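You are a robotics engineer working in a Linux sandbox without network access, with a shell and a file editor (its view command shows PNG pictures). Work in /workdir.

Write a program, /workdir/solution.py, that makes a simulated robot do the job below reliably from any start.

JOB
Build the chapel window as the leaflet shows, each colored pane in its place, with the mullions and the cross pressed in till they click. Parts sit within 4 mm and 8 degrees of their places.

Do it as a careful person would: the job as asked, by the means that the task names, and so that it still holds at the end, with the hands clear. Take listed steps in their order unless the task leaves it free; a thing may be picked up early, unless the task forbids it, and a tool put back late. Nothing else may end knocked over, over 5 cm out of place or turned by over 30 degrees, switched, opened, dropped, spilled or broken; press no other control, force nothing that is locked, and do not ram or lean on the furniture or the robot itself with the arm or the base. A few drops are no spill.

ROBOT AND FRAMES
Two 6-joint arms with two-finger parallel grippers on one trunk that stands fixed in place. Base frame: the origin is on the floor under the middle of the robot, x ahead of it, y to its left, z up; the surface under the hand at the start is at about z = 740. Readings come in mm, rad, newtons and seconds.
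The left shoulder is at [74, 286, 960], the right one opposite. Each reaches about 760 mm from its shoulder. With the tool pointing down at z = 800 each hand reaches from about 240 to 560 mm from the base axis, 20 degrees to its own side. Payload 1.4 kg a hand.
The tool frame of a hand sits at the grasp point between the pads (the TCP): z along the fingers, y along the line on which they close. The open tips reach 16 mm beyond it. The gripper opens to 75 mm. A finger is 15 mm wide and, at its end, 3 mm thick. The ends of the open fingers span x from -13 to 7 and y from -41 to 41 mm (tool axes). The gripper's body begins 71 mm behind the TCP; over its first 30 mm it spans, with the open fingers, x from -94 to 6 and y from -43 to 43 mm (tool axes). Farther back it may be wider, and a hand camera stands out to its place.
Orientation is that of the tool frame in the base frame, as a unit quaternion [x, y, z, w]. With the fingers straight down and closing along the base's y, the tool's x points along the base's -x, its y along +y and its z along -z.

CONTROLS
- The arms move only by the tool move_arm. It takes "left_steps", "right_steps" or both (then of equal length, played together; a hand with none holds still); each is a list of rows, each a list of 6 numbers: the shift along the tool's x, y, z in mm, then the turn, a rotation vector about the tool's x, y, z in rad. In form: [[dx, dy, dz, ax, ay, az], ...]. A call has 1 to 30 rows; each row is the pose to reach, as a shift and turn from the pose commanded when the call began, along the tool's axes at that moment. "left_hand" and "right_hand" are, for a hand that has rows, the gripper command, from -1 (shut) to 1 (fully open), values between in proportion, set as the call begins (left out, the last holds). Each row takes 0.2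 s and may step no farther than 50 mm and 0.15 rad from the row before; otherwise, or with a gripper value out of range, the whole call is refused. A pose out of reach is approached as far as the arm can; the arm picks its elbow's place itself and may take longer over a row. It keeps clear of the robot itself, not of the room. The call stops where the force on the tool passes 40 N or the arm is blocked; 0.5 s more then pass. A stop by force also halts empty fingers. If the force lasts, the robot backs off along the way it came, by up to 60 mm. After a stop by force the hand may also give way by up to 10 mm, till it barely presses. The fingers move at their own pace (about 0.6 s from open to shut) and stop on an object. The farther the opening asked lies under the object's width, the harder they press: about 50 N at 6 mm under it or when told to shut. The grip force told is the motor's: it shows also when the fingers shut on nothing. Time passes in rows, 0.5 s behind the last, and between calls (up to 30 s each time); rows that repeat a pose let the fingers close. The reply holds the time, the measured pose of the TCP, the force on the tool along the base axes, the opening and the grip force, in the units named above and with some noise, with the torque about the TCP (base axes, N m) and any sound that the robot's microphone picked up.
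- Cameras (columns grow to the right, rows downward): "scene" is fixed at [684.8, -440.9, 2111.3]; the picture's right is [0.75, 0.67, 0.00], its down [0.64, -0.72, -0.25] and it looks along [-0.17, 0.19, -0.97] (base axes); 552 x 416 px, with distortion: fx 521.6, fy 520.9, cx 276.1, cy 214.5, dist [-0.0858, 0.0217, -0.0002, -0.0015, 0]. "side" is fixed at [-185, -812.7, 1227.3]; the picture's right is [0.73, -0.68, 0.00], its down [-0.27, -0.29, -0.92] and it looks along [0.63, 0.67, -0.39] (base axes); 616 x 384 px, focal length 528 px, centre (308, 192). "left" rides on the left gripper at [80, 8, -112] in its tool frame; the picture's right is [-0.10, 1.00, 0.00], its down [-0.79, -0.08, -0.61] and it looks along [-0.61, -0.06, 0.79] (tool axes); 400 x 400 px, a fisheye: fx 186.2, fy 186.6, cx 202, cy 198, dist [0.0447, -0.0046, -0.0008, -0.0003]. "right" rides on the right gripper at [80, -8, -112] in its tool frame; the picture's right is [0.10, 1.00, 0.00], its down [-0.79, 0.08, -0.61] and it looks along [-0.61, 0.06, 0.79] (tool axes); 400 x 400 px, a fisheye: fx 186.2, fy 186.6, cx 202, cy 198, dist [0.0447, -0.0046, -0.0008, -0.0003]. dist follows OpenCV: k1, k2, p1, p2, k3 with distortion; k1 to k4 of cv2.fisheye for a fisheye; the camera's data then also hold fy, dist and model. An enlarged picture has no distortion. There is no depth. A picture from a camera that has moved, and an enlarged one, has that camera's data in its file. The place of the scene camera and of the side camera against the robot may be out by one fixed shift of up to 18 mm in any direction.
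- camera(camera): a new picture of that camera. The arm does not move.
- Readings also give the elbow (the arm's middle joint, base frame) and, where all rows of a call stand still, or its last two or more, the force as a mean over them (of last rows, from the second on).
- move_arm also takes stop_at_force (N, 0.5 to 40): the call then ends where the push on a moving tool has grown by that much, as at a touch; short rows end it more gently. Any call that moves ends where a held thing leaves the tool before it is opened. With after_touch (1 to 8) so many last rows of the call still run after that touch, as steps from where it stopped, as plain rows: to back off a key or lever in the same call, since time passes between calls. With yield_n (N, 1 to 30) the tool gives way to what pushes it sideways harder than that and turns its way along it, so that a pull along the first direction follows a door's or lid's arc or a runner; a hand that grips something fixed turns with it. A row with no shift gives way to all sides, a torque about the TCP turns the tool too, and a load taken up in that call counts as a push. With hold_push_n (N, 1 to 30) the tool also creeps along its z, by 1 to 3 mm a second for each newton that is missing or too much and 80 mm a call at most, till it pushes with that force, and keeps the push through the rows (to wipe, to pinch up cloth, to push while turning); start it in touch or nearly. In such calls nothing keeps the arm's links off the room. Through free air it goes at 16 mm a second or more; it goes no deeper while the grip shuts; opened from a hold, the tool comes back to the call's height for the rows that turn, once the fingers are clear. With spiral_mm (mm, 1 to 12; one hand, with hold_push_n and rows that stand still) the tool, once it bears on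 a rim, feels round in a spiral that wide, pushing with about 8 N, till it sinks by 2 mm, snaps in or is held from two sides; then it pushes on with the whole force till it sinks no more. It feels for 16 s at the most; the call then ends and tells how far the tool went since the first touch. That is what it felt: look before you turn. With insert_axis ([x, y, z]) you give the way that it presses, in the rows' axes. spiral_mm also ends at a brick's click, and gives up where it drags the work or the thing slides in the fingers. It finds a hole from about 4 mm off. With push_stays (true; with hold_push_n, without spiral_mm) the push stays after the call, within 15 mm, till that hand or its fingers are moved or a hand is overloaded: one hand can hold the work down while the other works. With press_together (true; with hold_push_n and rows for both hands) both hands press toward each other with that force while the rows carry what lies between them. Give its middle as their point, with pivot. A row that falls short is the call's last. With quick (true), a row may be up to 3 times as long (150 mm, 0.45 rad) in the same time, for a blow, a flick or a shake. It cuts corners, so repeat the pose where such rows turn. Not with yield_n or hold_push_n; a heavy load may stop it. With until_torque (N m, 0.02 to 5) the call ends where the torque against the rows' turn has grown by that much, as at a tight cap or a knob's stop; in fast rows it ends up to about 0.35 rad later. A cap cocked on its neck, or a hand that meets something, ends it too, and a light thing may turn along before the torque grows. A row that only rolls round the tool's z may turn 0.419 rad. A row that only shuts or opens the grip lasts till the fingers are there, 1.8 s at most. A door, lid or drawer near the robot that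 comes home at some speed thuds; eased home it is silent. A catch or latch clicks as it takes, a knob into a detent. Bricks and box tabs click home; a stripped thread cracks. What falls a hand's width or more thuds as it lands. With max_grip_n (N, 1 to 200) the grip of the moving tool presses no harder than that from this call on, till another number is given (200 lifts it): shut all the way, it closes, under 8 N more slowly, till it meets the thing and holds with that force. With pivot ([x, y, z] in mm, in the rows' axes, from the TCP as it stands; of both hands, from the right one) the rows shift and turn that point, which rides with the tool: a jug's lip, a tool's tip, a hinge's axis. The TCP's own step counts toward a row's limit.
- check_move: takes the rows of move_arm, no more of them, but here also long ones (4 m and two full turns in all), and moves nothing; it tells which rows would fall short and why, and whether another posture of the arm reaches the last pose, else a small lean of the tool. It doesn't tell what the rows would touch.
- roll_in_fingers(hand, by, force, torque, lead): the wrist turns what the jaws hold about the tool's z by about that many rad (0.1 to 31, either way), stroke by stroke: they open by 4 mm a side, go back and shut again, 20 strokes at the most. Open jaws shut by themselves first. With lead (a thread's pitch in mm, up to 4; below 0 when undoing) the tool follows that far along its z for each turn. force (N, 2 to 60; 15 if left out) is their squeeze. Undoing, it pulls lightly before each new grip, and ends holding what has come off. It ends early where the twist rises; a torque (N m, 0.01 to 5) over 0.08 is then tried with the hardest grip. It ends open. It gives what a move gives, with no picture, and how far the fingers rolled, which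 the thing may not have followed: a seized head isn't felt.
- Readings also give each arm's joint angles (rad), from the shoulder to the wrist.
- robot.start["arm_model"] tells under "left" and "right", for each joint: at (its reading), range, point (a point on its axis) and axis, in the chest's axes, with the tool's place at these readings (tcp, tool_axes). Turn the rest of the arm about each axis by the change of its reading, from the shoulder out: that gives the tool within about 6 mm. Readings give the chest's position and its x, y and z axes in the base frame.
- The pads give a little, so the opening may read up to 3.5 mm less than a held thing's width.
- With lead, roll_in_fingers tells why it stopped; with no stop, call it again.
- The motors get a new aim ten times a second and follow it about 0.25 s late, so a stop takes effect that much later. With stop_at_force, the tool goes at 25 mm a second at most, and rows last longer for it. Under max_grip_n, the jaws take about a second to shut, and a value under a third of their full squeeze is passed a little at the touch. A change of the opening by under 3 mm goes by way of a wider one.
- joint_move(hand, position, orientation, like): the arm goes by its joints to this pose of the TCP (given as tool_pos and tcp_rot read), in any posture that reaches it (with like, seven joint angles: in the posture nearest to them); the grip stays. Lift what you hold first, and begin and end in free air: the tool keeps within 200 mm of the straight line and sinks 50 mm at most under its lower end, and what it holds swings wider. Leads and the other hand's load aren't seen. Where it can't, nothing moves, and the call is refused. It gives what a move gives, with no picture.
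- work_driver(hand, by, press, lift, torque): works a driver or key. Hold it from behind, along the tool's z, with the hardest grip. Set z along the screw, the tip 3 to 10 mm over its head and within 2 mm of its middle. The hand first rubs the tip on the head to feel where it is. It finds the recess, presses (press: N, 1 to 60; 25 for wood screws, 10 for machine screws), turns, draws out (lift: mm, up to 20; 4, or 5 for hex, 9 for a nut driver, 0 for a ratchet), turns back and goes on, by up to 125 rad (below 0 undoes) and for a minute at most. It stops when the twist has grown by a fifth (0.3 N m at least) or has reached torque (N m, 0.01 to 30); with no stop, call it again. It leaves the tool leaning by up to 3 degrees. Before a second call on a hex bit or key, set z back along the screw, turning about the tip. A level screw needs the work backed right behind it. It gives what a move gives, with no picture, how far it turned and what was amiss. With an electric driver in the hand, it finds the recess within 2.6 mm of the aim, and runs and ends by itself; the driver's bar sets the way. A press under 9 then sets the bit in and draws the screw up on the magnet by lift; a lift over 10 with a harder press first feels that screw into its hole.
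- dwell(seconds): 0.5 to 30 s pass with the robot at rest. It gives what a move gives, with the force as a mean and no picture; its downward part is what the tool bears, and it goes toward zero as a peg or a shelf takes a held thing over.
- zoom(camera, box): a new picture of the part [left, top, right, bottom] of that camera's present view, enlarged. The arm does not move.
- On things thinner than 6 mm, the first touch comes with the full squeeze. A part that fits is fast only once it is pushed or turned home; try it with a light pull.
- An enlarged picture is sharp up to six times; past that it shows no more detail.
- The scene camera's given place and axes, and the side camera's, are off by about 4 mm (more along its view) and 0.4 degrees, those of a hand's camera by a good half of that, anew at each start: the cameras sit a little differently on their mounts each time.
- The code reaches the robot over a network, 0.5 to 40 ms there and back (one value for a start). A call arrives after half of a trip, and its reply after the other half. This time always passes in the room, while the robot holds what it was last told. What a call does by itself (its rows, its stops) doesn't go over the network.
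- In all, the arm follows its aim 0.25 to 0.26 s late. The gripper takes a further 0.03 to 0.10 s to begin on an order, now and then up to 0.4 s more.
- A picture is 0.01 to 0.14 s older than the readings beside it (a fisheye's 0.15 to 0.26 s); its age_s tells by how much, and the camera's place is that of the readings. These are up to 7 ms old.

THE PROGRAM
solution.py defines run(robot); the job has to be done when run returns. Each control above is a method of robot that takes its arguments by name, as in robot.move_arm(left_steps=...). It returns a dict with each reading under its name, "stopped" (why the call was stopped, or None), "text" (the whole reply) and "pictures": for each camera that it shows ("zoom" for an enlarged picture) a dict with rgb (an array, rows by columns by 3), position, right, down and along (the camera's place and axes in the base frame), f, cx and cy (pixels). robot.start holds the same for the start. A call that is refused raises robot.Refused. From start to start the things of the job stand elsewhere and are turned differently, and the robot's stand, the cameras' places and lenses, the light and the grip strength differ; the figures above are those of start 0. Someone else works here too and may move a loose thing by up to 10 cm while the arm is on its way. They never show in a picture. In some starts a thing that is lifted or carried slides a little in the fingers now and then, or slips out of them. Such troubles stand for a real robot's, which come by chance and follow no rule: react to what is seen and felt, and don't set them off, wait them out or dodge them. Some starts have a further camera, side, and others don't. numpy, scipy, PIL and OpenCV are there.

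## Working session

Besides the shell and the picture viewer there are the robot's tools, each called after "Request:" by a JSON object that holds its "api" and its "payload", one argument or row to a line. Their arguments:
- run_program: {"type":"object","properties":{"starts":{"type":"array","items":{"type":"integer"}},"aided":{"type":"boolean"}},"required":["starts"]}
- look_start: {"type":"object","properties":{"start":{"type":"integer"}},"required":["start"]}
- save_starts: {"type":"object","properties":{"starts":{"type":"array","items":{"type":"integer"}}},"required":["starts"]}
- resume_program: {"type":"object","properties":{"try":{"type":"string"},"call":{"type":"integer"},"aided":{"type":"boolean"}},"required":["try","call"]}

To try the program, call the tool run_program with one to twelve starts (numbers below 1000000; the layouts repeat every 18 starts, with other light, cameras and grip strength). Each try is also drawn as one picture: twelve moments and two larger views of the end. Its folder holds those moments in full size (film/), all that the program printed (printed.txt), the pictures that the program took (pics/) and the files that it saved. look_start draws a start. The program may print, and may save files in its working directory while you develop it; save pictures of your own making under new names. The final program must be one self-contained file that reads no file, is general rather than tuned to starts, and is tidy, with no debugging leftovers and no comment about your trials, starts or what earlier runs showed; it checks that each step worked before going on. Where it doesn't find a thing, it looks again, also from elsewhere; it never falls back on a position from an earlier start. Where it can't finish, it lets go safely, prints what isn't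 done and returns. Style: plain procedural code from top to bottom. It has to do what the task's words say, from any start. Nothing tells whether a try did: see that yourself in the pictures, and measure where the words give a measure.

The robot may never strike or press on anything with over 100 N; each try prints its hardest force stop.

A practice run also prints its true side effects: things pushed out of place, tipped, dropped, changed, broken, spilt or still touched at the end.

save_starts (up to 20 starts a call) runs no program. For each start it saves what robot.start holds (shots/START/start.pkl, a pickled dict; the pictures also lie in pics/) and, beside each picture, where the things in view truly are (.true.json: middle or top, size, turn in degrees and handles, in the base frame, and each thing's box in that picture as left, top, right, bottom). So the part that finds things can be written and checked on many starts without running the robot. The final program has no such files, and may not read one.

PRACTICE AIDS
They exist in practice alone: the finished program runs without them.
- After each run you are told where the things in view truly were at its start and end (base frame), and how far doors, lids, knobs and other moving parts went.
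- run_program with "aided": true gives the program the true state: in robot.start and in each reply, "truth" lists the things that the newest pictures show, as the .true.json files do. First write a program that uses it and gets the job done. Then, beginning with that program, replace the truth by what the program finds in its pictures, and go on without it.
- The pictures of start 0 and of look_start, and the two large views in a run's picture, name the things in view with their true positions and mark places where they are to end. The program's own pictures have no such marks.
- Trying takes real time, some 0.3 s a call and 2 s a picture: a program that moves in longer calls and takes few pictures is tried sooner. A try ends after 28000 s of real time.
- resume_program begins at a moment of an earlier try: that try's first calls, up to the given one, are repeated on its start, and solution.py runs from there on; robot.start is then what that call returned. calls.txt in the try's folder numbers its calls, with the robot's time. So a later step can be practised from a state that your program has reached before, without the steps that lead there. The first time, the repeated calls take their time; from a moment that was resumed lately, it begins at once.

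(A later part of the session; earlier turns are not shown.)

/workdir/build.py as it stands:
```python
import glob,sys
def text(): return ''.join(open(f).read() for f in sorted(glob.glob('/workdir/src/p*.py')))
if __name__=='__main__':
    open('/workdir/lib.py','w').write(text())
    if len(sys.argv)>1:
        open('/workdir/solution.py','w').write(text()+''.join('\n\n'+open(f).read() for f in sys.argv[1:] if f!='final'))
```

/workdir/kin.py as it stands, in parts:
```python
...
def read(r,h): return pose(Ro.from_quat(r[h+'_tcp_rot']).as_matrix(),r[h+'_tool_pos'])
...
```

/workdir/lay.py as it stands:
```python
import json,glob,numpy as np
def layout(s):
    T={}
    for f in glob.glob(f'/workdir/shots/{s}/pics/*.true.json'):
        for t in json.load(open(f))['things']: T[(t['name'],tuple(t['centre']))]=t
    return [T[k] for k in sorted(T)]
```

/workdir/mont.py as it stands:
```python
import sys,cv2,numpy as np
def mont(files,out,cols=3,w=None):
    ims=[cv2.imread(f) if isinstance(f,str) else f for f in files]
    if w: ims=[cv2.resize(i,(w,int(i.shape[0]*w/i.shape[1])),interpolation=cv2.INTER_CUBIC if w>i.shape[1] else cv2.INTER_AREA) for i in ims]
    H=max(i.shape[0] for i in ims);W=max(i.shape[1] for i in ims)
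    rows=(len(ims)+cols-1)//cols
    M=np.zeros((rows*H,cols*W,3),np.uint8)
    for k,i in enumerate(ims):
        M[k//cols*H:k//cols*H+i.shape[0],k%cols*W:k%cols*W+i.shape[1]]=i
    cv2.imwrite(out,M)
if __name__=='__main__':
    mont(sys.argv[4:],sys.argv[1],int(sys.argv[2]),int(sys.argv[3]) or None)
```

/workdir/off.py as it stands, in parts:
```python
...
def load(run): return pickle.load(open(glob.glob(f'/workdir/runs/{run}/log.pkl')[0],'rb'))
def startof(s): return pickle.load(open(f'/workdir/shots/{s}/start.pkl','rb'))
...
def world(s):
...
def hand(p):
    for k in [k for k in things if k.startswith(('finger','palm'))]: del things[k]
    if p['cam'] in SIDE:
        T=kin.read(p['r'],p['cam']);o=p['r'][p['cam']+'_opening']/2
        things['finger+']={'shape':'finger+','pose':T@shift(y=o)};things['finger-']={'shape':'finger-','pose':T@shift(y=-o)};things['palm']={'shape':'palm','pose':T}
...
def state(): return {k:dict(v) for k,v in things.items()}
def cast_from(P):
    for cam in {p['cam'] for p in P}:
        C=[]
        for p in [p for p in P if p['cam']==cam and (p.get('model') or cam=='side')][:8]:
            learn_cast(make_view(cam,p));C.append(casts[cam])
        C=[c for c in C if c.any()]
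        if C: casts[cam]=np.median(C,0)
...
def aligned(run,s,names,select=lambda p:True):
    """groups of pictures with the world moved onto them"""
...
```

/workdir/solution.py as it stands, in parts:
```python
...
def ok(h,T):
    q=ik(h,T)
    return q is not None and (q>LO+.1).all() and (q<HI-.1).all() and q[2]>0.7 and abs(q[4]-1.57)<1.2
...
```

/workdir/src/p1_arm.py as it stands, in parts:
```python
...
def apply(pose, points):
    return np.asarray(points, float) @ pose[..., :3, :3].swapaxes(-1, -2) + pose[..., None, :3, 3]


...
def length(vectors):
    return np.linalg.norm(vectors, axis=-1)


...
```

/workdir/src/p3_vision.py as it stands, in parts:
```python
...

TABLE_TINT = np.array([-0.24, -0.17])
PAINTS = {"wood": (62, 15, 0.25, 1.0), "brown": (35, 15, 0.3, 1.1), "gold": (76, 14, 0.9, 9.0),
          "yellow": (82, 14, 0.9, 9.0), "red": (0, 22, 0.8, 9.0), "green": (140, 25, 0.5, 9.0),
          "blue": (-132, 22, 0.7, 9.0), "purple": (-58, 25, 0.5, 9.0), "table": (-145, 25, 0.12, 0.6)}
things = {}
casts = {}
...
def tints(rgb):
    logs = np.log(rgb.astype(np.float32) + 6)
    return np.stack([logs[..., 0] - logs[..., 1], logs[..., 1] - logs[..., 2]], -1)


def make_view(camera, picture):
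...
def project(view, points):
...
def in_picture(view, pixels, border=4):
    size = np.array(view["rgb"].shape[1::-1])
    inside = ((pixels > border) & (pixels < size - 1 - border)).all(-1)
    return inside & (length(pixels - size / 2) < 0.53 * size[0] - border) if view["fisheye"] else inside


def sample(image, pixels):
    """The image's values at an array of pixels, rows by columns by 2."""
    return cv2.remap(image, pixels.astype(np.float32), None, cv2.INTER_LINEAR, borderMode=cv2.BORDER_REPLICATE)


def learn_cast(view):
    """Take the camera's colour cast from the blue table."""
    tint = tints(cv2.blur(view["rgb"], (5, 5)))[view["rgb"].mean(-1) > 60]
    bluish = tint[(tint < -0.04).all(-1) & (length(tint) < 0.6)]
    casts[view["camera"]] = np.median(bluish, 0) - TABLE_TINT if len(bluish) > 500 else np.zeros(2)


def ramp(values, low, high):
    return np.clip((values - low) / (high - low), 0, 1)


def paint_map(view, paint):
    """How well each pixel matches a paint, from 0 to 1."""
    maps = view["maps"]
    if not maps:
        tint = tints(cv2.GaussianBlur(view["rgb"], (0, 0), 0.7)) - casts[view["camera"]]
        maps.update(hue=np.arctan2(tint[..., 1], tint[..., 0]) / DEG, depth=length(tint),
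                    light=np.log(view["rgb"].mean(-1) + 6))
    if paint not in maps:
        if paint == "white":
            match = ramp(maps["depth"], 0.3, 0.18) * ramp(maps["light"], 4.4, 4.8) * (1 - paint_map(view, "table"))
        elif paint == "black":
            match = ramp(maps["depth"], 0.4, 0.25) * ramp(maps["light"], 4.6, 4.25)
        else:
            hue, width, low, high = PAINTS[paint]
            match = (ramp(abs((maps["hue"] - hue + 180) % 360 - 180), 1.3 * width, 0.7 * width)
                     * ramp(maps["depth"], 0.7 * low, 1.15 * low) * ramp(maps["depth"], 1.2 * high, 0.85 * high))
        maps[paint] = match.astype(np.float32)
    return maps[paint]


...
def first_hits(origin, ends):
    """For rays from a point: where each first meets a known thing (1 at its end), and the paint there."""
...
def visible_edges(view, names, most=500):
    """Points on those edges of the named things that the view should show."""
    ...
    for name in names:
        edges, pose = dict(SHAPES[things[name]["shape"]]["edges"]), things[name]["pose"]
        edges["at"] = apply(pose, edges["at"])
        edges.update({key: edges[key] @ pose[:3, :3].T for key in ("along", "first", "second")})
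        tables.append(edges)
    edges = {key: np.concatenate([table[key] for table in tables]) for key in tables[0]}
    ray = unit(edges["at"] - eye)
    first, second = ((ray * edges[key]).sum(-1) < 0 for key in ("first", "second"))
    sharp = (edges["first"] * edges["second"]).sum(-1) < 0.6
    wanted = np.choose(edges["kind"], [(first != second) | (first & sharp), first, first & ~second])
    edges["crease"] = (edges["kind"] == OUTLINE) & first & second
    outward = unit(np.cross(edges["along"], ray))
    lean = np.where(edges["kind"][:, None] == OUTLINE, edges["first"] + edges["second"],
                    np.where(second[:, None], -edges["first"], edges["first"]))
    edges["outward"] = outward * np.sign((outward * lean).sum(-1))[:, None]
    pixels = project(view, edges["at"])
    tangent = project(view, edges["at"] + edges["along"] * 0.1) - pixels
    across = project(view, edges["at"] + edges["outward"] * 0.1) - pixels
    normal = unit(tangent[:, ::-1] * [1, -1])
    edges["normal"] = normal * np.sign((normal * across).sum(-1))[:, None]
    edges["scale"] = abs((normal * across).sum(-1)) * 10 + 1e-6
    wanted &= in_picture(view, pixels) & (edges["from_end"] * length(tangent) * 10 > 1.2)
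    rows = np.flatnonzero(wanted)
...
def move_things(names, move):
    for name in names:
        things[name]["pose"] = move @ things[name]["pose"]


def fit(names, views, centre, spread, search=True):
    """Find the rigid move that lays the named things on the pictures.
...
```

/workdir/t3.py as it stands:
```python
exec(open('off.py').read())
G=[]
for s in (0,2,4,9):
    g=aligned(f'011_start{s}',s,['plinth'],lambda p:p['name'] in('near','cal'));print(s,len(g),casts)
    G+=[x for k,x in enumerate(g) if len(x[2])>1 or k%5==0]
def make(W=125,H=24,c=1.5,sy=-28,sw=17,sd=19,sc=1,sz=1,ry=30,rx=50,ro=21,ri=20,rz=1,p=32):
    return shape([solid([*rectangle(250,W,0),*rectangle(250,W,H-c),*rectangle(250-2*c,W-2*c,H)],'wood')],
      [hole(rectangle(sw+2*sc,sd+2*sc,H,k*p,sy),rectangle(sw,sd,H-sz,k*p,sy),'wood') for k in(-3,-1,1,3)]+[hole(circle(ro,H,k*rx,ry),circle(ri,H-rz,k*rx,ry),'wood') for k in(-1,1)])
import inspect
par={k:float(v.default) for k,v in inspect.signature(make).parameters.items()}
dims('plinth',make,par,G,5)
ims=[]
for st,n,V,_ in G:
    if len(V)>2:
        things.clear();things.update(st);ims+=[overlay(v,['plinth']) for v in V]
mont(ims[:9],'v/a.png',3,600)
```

View /workdir/v/a.png

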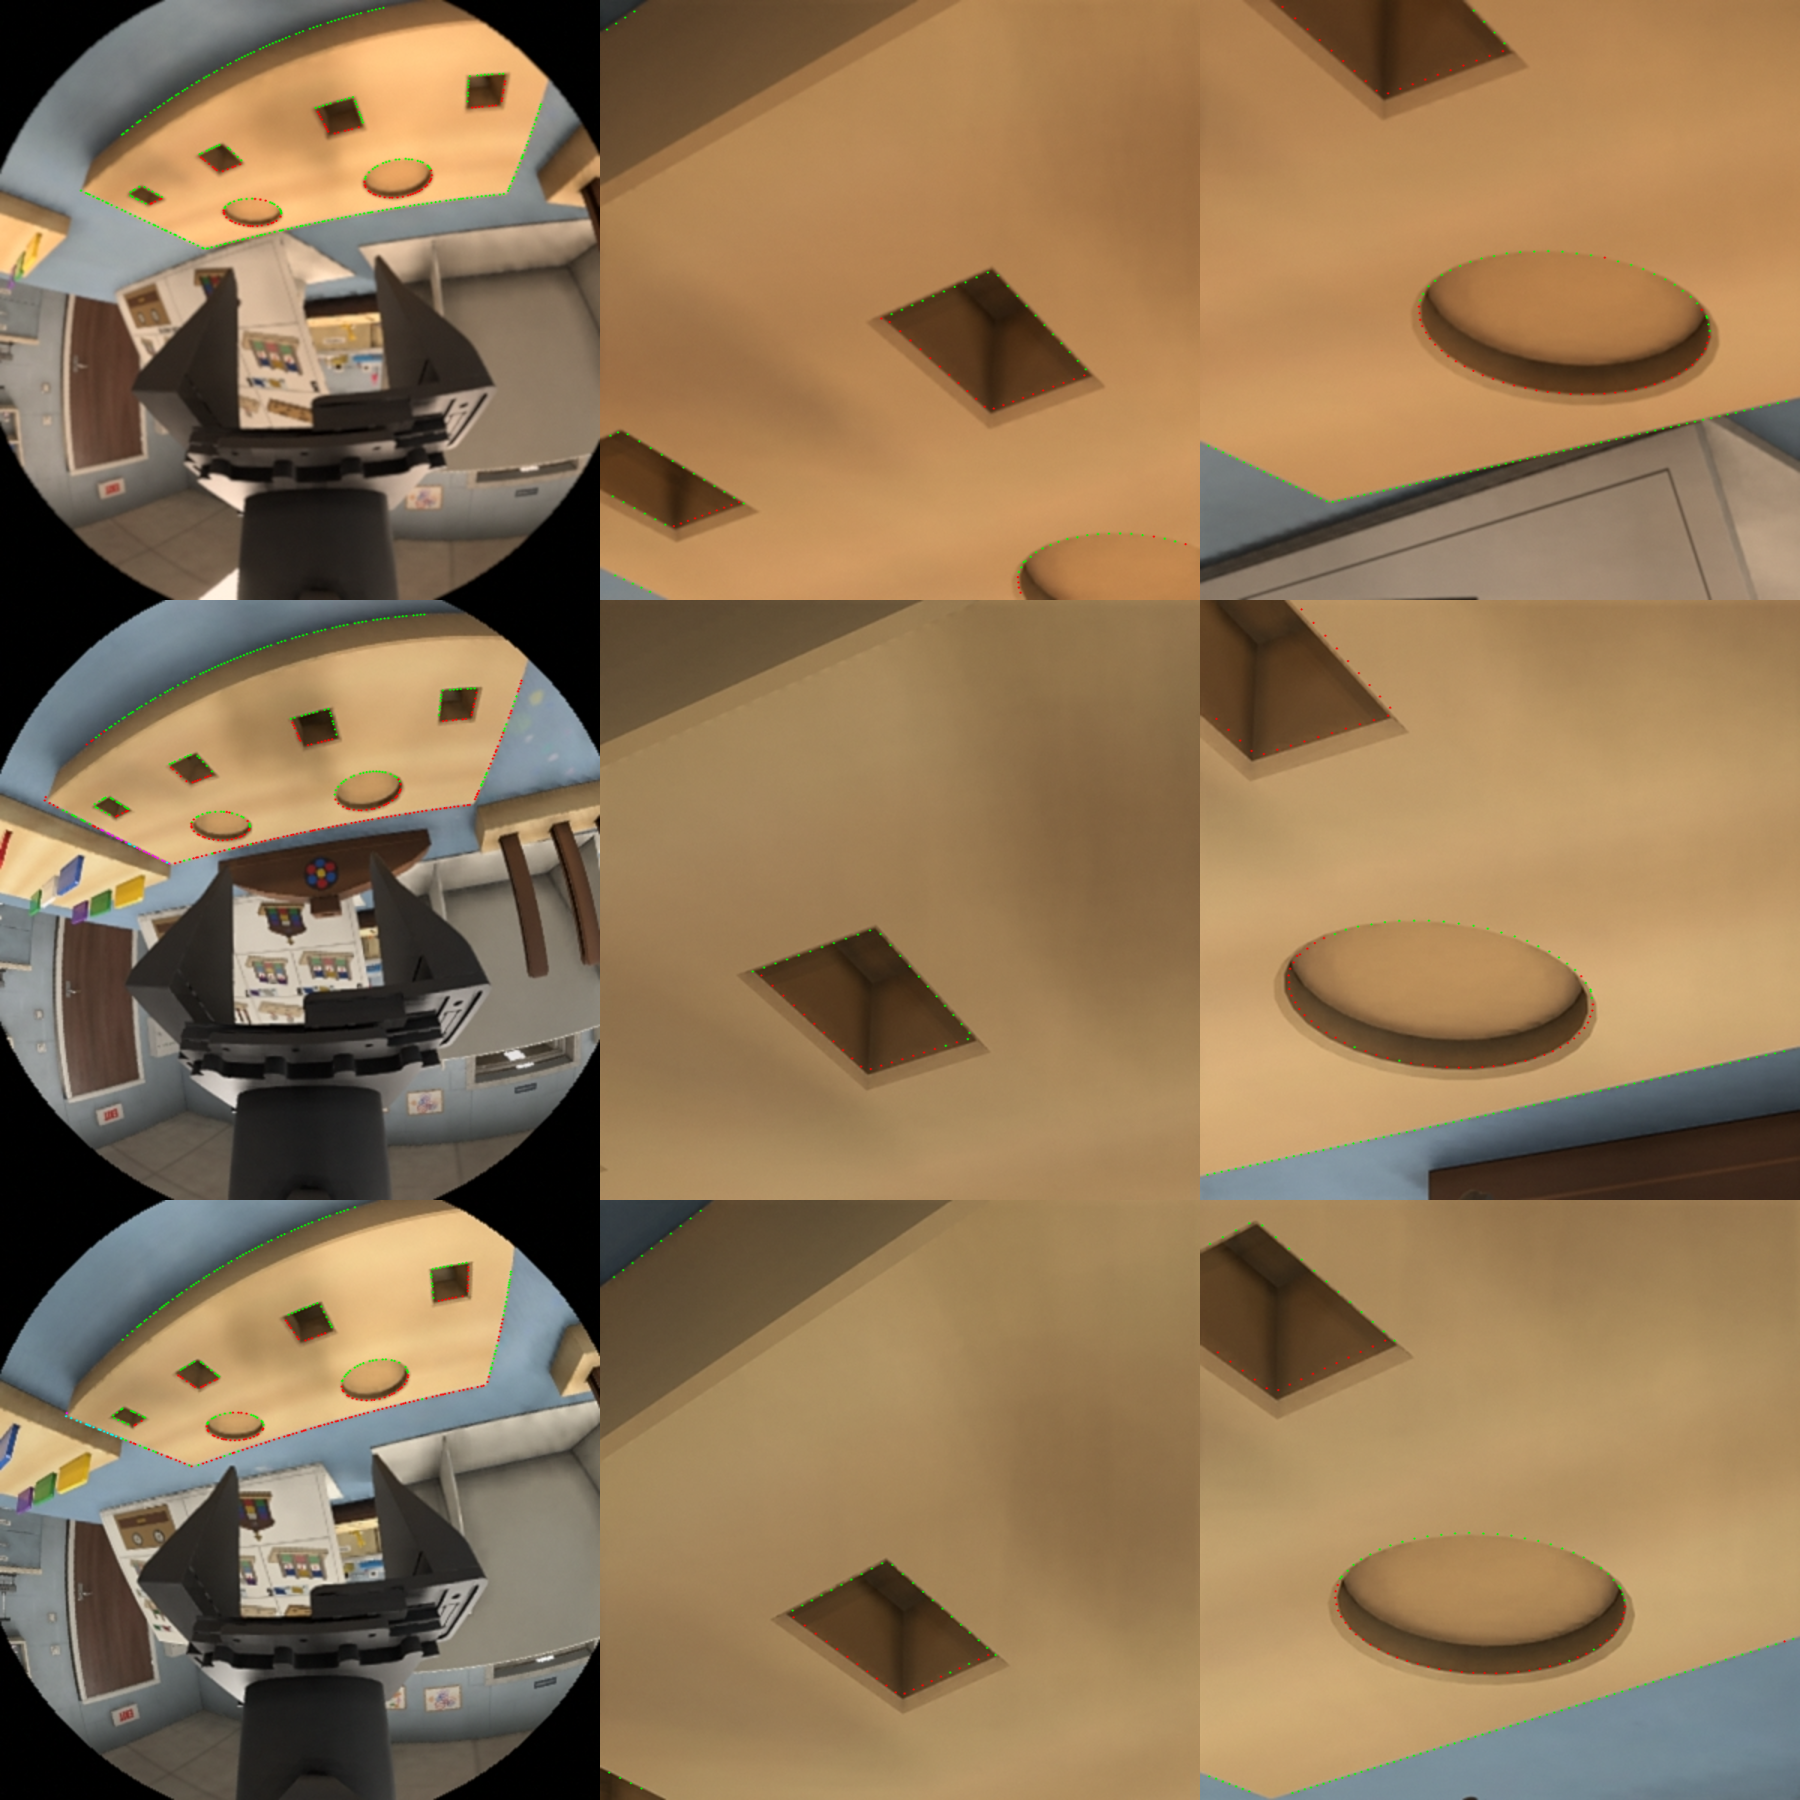

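```bash
cd /workdir && python3 - <<'EOF'
import re
s=open('src/p3_vision.py').read()
s=s.replace('''    lean = np.where(edges["kind"][:, None] == OUTLINE, edges["first"] + edges["second"],
                    np.where(second[:, None], -edges["first"], edges["first"]))
''','''    lean = edges["second"] + edges["first"] * np.where(first & second, -1, 1)[:, None]
''')
open('src/p3_vision.py','w').write(s)
EOF
cat > t4.py <<'EOF'
exec(open('off.py').read())
xs,ys=np.meshgrid(np.arange(200,620,6.),np.arange(-450,500,6.));G=np.c_[xs.ravel(),ys.ravel(),0*xs.ravel()+740]
for s in range(18):
    world(s);S=startof(s);out=[]
    for c,p in S['pictures'].items():
        v=make_view(c,p);u=project(v,G);ok=in_picture(v,u)&(first_hits(v['pose'][:3,3],G)[0]>1)
        col=sample(v['rgb'],u[ok][None])[0] if ok.sum() else np.zeros((1,3));t=tints(col);k=(col.mean(1)>80)&(t[:,0]<0)
        out.append('%s %s %3d n%4d'%(c[:2],np.median(t[k],0).round(2),np.median(col[k].mean(1)) if k.any() else 0,k.sum()))
    print(s,*sorted(out))
EOF
python3 t4.py 2>&1 | grep -v Warn
```

```text
0 le [-0.03 -0.01] 170 n5833 ri [-0.12 -0.08] 152 n4788 sc [-0.15 -0.1 ] 156 n6893 si [-0.12 -0.07] 169 n3098
1 le [-0.13 -0.08] 157 n4303 ri [-0.12 -0.07] 145 n5218 sc [-0.08 -0.03] 147 n5149 si [-0.1  -0.06] 160 n4007
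2 le [-0.12 -0.08] 161 n4174 ri [-0.04 -0.03] 160 n3648 sc [-0.1  -0.07] 149 n5749 si [-0.07 -0.06] 194 n4385
3 le [-0.13 -0.03] 158 n2485 ri [-0.11 -0.07] 190 n3652 sc [-0.04  0.02] 169 n6216 si [-0.11 -0.07] 177 n4035
4 le [-0.13 -0.08] 157 n4906 ri [-0.02 -0.01] 194 n4521 sc [-0.1  -0.06] 141 n5210 si [-0.11 -0.06] 154 n3489
5 le [-0.12 -0.06] 179 n4567 ri [-0.1  -0.03] 150 n4021 sc [-0.09 -0.04] 158 n6191 si [-0.12 -0.05] 167 n4467
6 le [-0.19 -0.12] 159 n1838 ri [-0.16 -0.1 ] 170 n3351 sc [-0.15 -0.09] 157 n4972 si [-0.13 -0.08] 150 n3711
7 le [-0.09 -0.04] 136 n4712 ri [-0.1  -0.06] 149 n4419 sc [-0.14 -0.07] 134 n6664 si [-0.11 -0.06] 151 n4717
8 le [-0.16 -0.11] 169 n5166 ri [-0.13 -0.1 ] 146 n4172 sc [-0.17 -0.11] 153 n6048 si [-0.16 -0.13] 166 n3391
9 le [-0.12 -0.08] 168 n5748 ri [-0.12 -0.08] 165 n4686 sc [-0.15 -0.08] 166 n6277 si [-0.12 -0.06] 178 n4193
10 le [-0.14 -0.1 ] 142 n5122 ri [-0.1  -0.05] 153 n3098 sc [-0.12 -0.1 ] 143 n5054 si [-0.19 -0.13] 181 n4627
11 le [-0.11 -0.08] 172 n6019 ri [-0.11 -0.06] 126 n2852 sc [-0.11 -0.08] 147 n7453 si [-0.11 -0.09] 182 n5306
12 le [-0.13 -0.09] 164 n4144 ri [-0.15 -0.09] 217 n6198 sc [-0.14 -0.08] 158 n7002 si [-0.1  -0.07] 162 n6505
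13 le [-0.12 -0.05] 177 n5024 ri [-0.14 -0.07] 169 n4590 sc [-0.11 -0.08] 147 n6604 si [-0.1  -0.06] 170 n6063
14 le [-0.1  -0.05] 159 n5425 ri [-0.04  0.01] 167 n2769 sc [-0.11 -0.05] 139 n6012 si [-0.11 -0.05] 175 n2548
15 le [-0.13 -0.08] 149 n5191 ri [-0.11 -0.07] 124 n4139 sc [-0.1  -0.09] 146 n5059 si [-0.13 -0.06] 169 n2164
16 le [-0.17 -0.1 ] 144 n5282 ri [-0.13 -0.08] 143 n5242 sc [-0.12 -0.06] 138 n5887 si [-0.12 -0.08] 165 n3962
17 le [-0.1  -0.07] 147 n6000 ri [-0.13 -0.07] 145 n5468 sc [-0.11 -0.06] 143 n6132 si [-0.13 -0.08] 151 n5359
```

```bash
cd /workdir && sed -i 's/TABLE_TINT = np.array(\[-0.24, -0.17\])/TABLE_TINT = np.array([-0.12, -0.07])/' src/p3_vision.py && cat > t4.py <<'EOF'
exec(open('off.py').read())
xs,ys=np.meshgrid(np.arange(200,620,6.),np.arange(-450,500,6.));G=np.c_[xs.ravel(),ys.ravel(),0*xs.ravel()+740]
xs,ys=np.meshgrid(np.arange(-80,80,6.),np.arange(-10,5,6.));W=np.c_[xs.ravel(),ys.ravel(),0*xs.ravel()+24]
for s in (0,9):
    world(s);P=load(f'011_start{s}')['pics']
    for p in P[:9]+P[32:40]:
        hand(p);v=make_view(p['cam'],p);u=project(v,G);ok=in_picture(v,u)&(first_hits(v['pose'][:3,3],G)[0]>1)
        col=sample(v['rgb'],u[ok][None])[0] if ok.sum() else np.zeros((1,3));w=np.median(sample(v['rgb'],project(v,apply(things['plinth']['pose'],W))[None])[0],0)
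        m=np.median(col,0);print(s,p['cam'],p['name'],m,tints(m),'wood',w,tints(w),'mean',v['rgb'][60:340,60:340].mean((0,1)))
EOF
python3 t4.py 2>&1 | grep -v Warn
```

```text
0 scene scene [134.    156.711 172.552] [-0.15  -0.093] wood [224.734 190.107 136.844] [0.163 0.317] mean [129.788 130.471 126.061]
0 left cal [141.112 143.375 142.865] [-0.015  0.003] wood [218.141 163.938 105.688] [0.277 0.42 ] mean [114.995 104.593  93.541]
0 left cal [161.312 164.779 162.609] [-0.021  0.013] wood [250.729 189.98  123.75 ] [0.27  0.412] mean [135.275 119.021 101.295]
0 left zoom [120.078 122.044 113.262] [-0.015  0.071] wood [212.    155.58   98.043] [0.299 0.44 ] mean [166.439 129.019  90.29 ]
0 left cal [143.    146.758 144.375] [-0.025  0.016] wood [226.029 173.438 113.113] [0.257 0.41 ] mean [121.87  105.091  87.46 ]
0 left zoom [109.086 113.7   112.415] [-0.039  0.011] wood [201.432 149.943  95.094] [0.285 0.433] mean [168.224 125.964  82.438]
0 left cal [141.501 144.181 139.133] [-0.018  0.034] wood [240.854 185.    121.312] [0.257 0.406] mean [127.717 112.212  95.435]
0 left cal [137.781 139.066 134.375] [-0.009  0.033] wood [234.875 178.719 116.25 ] [0.265 0.413] mean [124.901 109.115  92.316]
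0 left cal [150.063 153.882 152.265] [-0.024  0.01 ] wood [237.803 183.113 119.844] [0.254 0.407] mean [126.135 112.618  97.263]
0 left near [157.697 162.486 158.424] [-0.029  0.024] wood [242.625 183.156 118.562] [0.273 0.418] mean [144.567 118.742  92.598]
0 left zoom [0. 0. 0.] [0. 0.] wood [191.625 141.625  88.625] [0.292 0.445] mean [168.537 123.412  77.23 ]
0 left zoom [126.125 112.406  96.682] [0.11  0.142] wood [179.    131.641  81.906] [0.296 0.448] mean [174.335 129.292  83.399]
0 right cal [140.203 157.938 167.48 ] [-0.114 -0.057] wood [214.375 177.077 126.375] [0.185 0.324] mean [124.895 120.529 111.074]
0 right cal [154.156 172.227 182.754] [-0.107 -0.057] wood [242.227 203.943 145.59 ] [0.168 0.326] mean [132.315 129.957 121.698]
0 right zoom [112.631 129.038 132.252] [-0.13  -0.024] wood [205.205 167.449 116.191] [0.197 0.35 ] mean [166.513 141.936 107.747]
0 right cal [133.823 147.876 143.443] [-0.096  0.029] wood [208.75  172.074 122.094] [0.187 0.329] mean [116.74  112.234 102.673]
0 right zoom [137.396 122.438 102.844] [0.11  0.166] wood [166.156 133.172  91.812] [0.213 0.353] mean [138.964 119.38   92.047]
9 scene scene [148.25  172.76  186.188] [-0.147 -0.072] wood [241.684 215.444 156.442] [0.112 0.31 ] mean [161.473 165.203 157.249]
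9 left cal [165.613 186.869 198.682] [-0.117 -0.059] wood [254.721 227.555 162.266] [0.11  0.328] mean [140.939 144.083 139.755]
9 left cal [143.438 160.215 170.   ] [-0.106 -0.057] wood [235.801 202.    144.406] [0.151 0.324] mean [133.228 128.883 117.012]
9 left zoom [114.117 131.448 141.819] [-0.135 -0.073] wood [219.416 179.332 124.406] [0.196 0.351] mean [180.587 150.251 108.753]
9 left cal [147.781 166.598 177.93 ] [-0.115 -0.064] wood [254.588 220.312 157.859] [0.141 0.323] mean [137.617 133.259 123.069]
9 left zoom [122.202 141.216 151.153] [-0.138 -0.065] wood [232.578 191.203 132.594] [0.19  0.353] mean [193.104 161.637 118.617]
9 left cal [152.938 171.031 180.279] [-0.108 -0.051] wood [252.094 216.531 156.   ] [0.148 0.317] mean [141.537 137.442 126.809]
9 left cal [148.461 167.208 177.836] [-0.115 -0.06 ] wood [239.281 206.807 149.109] [0.142 0.316] mean [131.463 127.18  116.626]
9 left cal [145.    163.093 173.888] [-0.113 -0.062] wood [248.281 212.91  153.107] [0.15  0.319] mean [136.976 133.004 122.777]
9 left near [159.771 181.75  188.056] [-0.125 -0.033] wood [250.988 210.357 149.008] [0.172 0.333] mean [153.602 139.372 117.635]
9 left zoom [107.849 124.968 133.125] [-0.14 -0.06] wood [194.406 157.5   106.188] [0.204 0.377] mean [188.519 154.085 107.928]
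9 left zoom [0. 0. 0.] [0. 0.] wood [160. 127.  84.] [0.222 0.391] mean [173.007 135.612  89.556]
9 right cal [163.275 182.469 192.262] [-0.107 -0.051] wood [254.697 222.449 162.69 ] [0.132 0.303] mean [149.676 148.952 139.697]
9 right cal [146.258 166.468 181.03 ] [-0.125 -0.081] wood [249.953 212.688 151.961] [0.157 0.325] mean [133.234 129.33  120.066]
9 right zoom [118.    136.19  147.906] [-0.137 -0.079] wood [217.312 176.022 122.141] [0.204 0.351] mean [188.128 156.181 113.714]
9 right cal [165.674 185.396 196.752] [-0.109 -0.058] wood [254.713 228.809 164.495] [0.105 0.32 ] mean [140.594 138.463 128.755]
9 right zoom [110.719 128.941 139.262] [-0.145 -0.074] wood [204.    164.438 114.   ] [0.209 0.351] mean [170.367 144.792 109.733]
```

```bash
cd /workdir && python3 - <<'EOF'
s=open('src/p3_vision.py').read()
a=s.index('def learn_cast');b=s.index('def ramp')
s=s[:a]+'''def learn_cast(view):
    """Take the camera's colour cast from the pale blue table."""
    x, y = np.mgrid[230:620:6, -400:450:6].reshape(2, -1)
    pixels = project(view, np.stack([x, y, 0 * x + TABLE], -1))
    colours = sample(view["rgb"], pixels[None])[0][in_picture(view, pixels)]
    tint = tints(colours)
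    pale = tint[(length(tint) < 0.33) & (colours.mean(-1) > 95)]
    casts[view["camera"]] = np.percentile(pale, 30, 0) - TABLE_TINT if len(pale) > 100 else np.zeros(2)


'''+s[b:]
s=s.replace('TABLE_TINT = np.array([-0.12, -0.07])','TABLE_TINT = np.array([-0.135, -0.085])')
a=s.index('PAINTS = {');b=s.index('things = {}')
s=s[:a]+'''PAINTS = {"wood": (65, 17, 0.2, 0.8), "brown": (38, 17, 0.22, 1.1), "gold": (76, 14, 0.7, 9.0),
          "yellow": (82, 14, 0.7, 9.0), "red": (0, 22, 0.6, 9.0), "green": (140, 28, 0.3, 9.0),
          "blue": (-132, 25, 0.4, 9.0), "purple": (-58, 28, 0.3, 9.0), "table": (-148, 35, 0.08, 0.35)}
'''+s[b:]
open('src/p3_vision.py','w').write(s)
s=open('off.py').read()
s=s.replace("if p['cam']==cam and (p.get('model') or cam=='side')][:8]","if p['cam']==cam and (p.get('model'))][:5]")
open('off.py','w').write(s)
EOF
cat > t5.py <<'EOF'
exec(open('off.py').read())
ST={}
def collect(v,names):
    e=visible_edges(v,names,300)
    if not len(e['at']): return
    k=~e['crease']&(e['kind']==0);u=project(v,e['at'])-e['normal']*2.5;paint_map(v,'table')
    for pt in np.unique(e['paint'][k]):
        m=k&(e['paint']==pt);c=sample(v['rgb'],u[m][None])[0];t=tints(c)-casts[v['camera']]
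        ST.setdefault(pt,[]).append(np.c_[t,np.log(c.mean(1)+6)])
for s in range(0,18,2):
    world(s);P=load(f'00[89]_start{s}')['pics'];W=state()
    for p in P:
        pre={'plinth':['plinth'],'panes':['pane'],'mull':['mull'],'gable':['gable']}.get(p['name'])
        if not pre: continue
        v=make_view('scene',p);N=[n for n in things if n.startswith(tuple(pre))]
        D,f,_=fit(N,[v],things[N[0]]['pose'][:3,3],np.diag([10,10,3,.005,.005,.02]));move_things(N,D);print(s,p['name'],round(f,2),end='; ')
        collect(v,N)
    print(casts)
for s in (0,2,9):
    for st,n,V,_ in aligned(f'011_start{s}',s,['plinth'],lambda p:p['name'] in('near','cal'))[::2]:
        things.clear();things.update(st);casts.update(V[0]['casts'])
        for v in V: collect(v,[k for k in things if k.startswith(('fing','light','gable','plinth'))])
im=np.full((3*420,4*420,3),255,np.uint8)
for i,(k,a) in enumerate(ST.items()):
    a=np.vstack(a);h=np.degrees(np.arctan2(a[:,1],a[:,0]));d=length(a[:,:2]);q=[3,15,50,85,97]
    print(k,len(a),'hue',np.percentile(h,q).round(),'depth',np.percentile(d,q).round(2),'light',np.percentile(a[:,2],q).round(2))
EOF
time python3 t5.py
```

```text
0 plinth 0.78; 0 panes 0.91; 0 mull 0.98; 0 gable 0.63; {'scene': array([-0.023, -0.017]), 'right': array([0.01 , 0.001]), 'left': array([0.101, 0.078]), 'side': array([0.018, 0.018])}
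2 plinth 0.78; 2 panes 0.78; 2 mull 0.98; 2 gable 0.57; {'scene': array([0.031, 0.011]), 'right': array([0.09 , 0.052]), 'left': array([0.014, 0.006]), 'side': array([0.063, 0.022])}
4 plinth 0.82; 4 panes 0.75; 4 mull 0.98; 4 gable 0.87; {'scene': array([0.029, 0.026]), 'right': array([0.107, 0.073]), 'left': array([-0.006,  0.004]), 'side': array([0.027, 0.021])}
6 plinth 0.79; 6 panes 0.91; 6 mull 0.98; 6 gable 0.89; {'scene': array([-0.012, -0.005]), 'right': array([-0.023, -0.016]), 'left': array([-0.055, -0.029]), 'side': array([0.003, 0.004])}
8 plinth 0.87; 8 panes 0.8; 8 mull 0.98; 8 gable 0.81; {'scene': array([-0.042, -0.028]), 'right': array([ 0.007, -0.01 ]), 'left': array([-0.021, -0.027]), 'side': array([-0.009, -0.039])}
10 plinth 0.82; 10 panes 0.86; 10 mull 0.94; 10 gable 0.92; {'scene': array([ 0.012, -0.018]), 'right': array([0.032, 0.034]), 'left': array([-0.013, -0.021]), 'side': array([-0.054, -0.04 ])}
12 plinth 0.8; 12 panes 0.91; 12 mull 0.96; 12 gable 0.89; {'scene': array([-0.007,  0.005]), 'right': array([-0.016, -0.007]), 'left': array([ 0.003, -0.004]), 'side': array([0.034, 0.014])}
14 plinth 0.8; 14 panes 0.86; 14 mull 1.0; 14 gable 0.91; {'scene': array([0.02, 0.03]), 'right': array([0.089, 0.09 ]), 'left': array([0.032, 0.027]), 'side': array([0.035, 0.04 ])}
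16 plinth 0.84; 16 panes 0.89; 16 mull 0.98; 16 gable 0.88; {'scene': array([0.012, 0.024]), 'right': array([-0.002,  0.002]), 'left': array([-0.044, -0.02 ]), 'side': array([0.01 , 0.004])}
wood 3834 hue [58. 60. 62. 66. 80.] depth [0.29 0.32 0.36 0.39 0.42] light [4.2  4.44 5.11 5.32 5.43]
blue 115 hue [-145. -143. -134. -113.  -99.] depth [0.15 0.3  0.74 0.99 1.06] light [4.38 4.57 4.7  4.88 5.34]
green 113 hue [111. 121. 138. 143. 144.] depth [0.16 0.3  0.87 1.33 1.36] light [4.31 4.44 4.56 5.22 5.39]
purple 116 hue [-60. -59. -57. -49. -36.] depth [0.11 0.36 0.78 1.02 1.04] light [4.43 4.57 4.74 5.   5.43]
red 50 hue [-2. -1.  0. 12. 18.] depth [0.82 0.93 1.33 1.5  1.57] light [4.35 4.49 4.58 4.72 4.78]
white 312 hue [-171.   60.   87.  124.  165.] depth [0.01 0.01 0.02 0.05 0.08] light [4.6  4.84 5.39 5.48 5.55]
yellow 56 hue [78. 79. 83. 84. 87.] depth [0.25 0.6  1.28 1.67 1.89] light [4.76 5.   5.1  5.24 5.39]
brown 2048 hue [-66.  35.  41.  45.  49.] depth [0.07 0.28 0.42 0.5  0.55] light [3.62 3.87 4.39 4.69 4.91]
black 1845 hue [-156.   27.   55.   71.  119.] depth [0.02 0.04 0.08 0.17 0.34] light [3.68 3.82 4.06 4.96 5.31]
real	1m18.020s
user	1m55.281s
sys	0m7.834s
```

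```bash
cd /workdir && python3 - <<'EOF'
s=open('src/p3_vision.py').read()
a=s.index('PAINTS = {');b=s.index('things = {}')
s=s[:a]+'''PAINTS = {"wood": (67, 16, 0.22, 0.7), "brown": (39, 14, 0.22, 0.9), "gold": (76, 14, 0.7, 9.0),
          "yellow": (82, 14, 0.7, 9.0), "red": (0, 20, 0.7, 9.0), "green": (140, 28, 0.4, 9.0),
          "blue": (-134, 25, 0.45, 9.0), "purple": (-58, 28, 0.35, 9.0), "table": (-148, 35, 0.085, 0.35)}
'''+s[b:]
s=s.replace('''ramp(maps["depth"], 0.3, 0.18) * ramp(maps["light"], 4.4, 4.8) * (1 - paint_map(view, "table"))''','''ramp(maps["depth"], 0.17, 0.1) * ramp(maps["light"], 4.2, 4.6) * (1 - paint_map(view, "table"))''')
s=s.replace('''ramp(maps["depth"], 0.4, 0.25) * ramp(maps["light"], 4.6, 4.25)''','''ramp(maps["depth"], 0.26, 0.16) * ramp(maps["light"], 4.7, 4.3)''')
s=s.replace('''sharp = (edges["first"] * edges["second"]).sum(-1) < 0.6''','''sharp = (edges["first"] * edges["second"]).sum(-1) < 0.75''')
open('src/p3_vision.py','w').write(s)
EOF
export OMP_NUM_THREADS=1 OPENBLAS_NUM_THREADS=1; sed -i '1i import os;os.environ["OPENBLAS_NUM_THREADS"]="1"' off.py; time python3 t3.py
```

```text
0 35 {'scene': array([-0.025, -0.018]), 'right': array([ 0.008, -0.001]), 'left': array([0.101, 0.078]), 'side': array([0.018, 0.018])}
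2 35 {'scene': array([0.031, 0.011]), 'right': array([0.082, 0.048]), 'left': array([0.015, 0.007]), 'side': array([0.063, 0.022])}
4 35 {'scene': array([0.028, 0.025]), 'right': array([0.105, 0.073]), 'left': array([-0.002,  0.008]), 'side': array([0.027, 0.021])}
9 35 {'scene': array([-0.02 , -0.001]), 'right': array([0.014, 0.002]), 'left': array([0.008, 0.007]), 'side': array([0.018, 0.022])}
found 0.96 mad 0.22 W=125.05(0.08) H=22.97(0.09) c=0.87(0.03) sy=-28.00(0.03) sw=16.74(0.03) sd=18.75(0.04) sc=1.07(0.07) sz=1.13(0.04) ry=30.00(0.04) rx=50.04(0.03) ro=21.31(0.08) ri=20.38(0.02) rz=1.21(0.04) p=32.04(0.01) bias [-0.047  0.006  0.05 ]
found 0.99 mad 0.14 W=125.08(0.07) H=22.84(0.07) c=0.81(0.03) sy=-27.99(0.03) sw=16.69(0.03) sd=18.71(0.03) sc=1.01(0.07) sz=1.11(0.04) ry=29.96(0.03) rx=50.03(0.02) ro=21.33(0.05) ri=20.43(0.02) rz=1.24(0.03) p=32.03(0.01) bias [-0.038  0.006  0.063]
found 0.99 mad 0.14 W=125.10(0.07) H=22.76(0.08) c=0.75(0.03) sy=-27.99(0.03) sw=16.68(0.03) sd=18.70(0.03) sc=0.96(0.07) sz=1.06(0.04) ry=29.96(0.03) rx=50.03(0.02) ro=21.30(0.05) ri=20.44(0.02) rz=1.21(0.03) p=32.04(0.01) bias [-0.04   0.008  0.067]
found 0.99 mad 0.14 W=125.11(0.08) H=22.79(0.08) c=0.80(0.04) sy=-28.00(0.03) sw=16.67(0.03) sd=18.68(0.04) sc=0.99(0.07) sz=1.09(0.04) ry=29.94(0.03) rx=50.03(0.03) ro=21.31(0.06) ri=20.43(0.02) rz=1.23(0.04) p=32.03(0.01) bias [-0.052  0.024  0.071]
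found 0.99 mad 0.14 W=125.10(0.08) H=22.85(0.08) c=0.87(0.03) sy=-28.01(0.03) sw=16.66(0.03) sd=18.68(0.04) sc=1.06(0.07) sz=1.14(0.04) ry=29.93(0.03) rx=50.02(0.03) ro=21.36(0.06) ri=20.43(0.02) rz=1.28(0.04) p=32.03(0.01) bias [-0.055  0.027  0.071]
real	1m34.887s
user	1m24.049s
sys	0m13.019s
```

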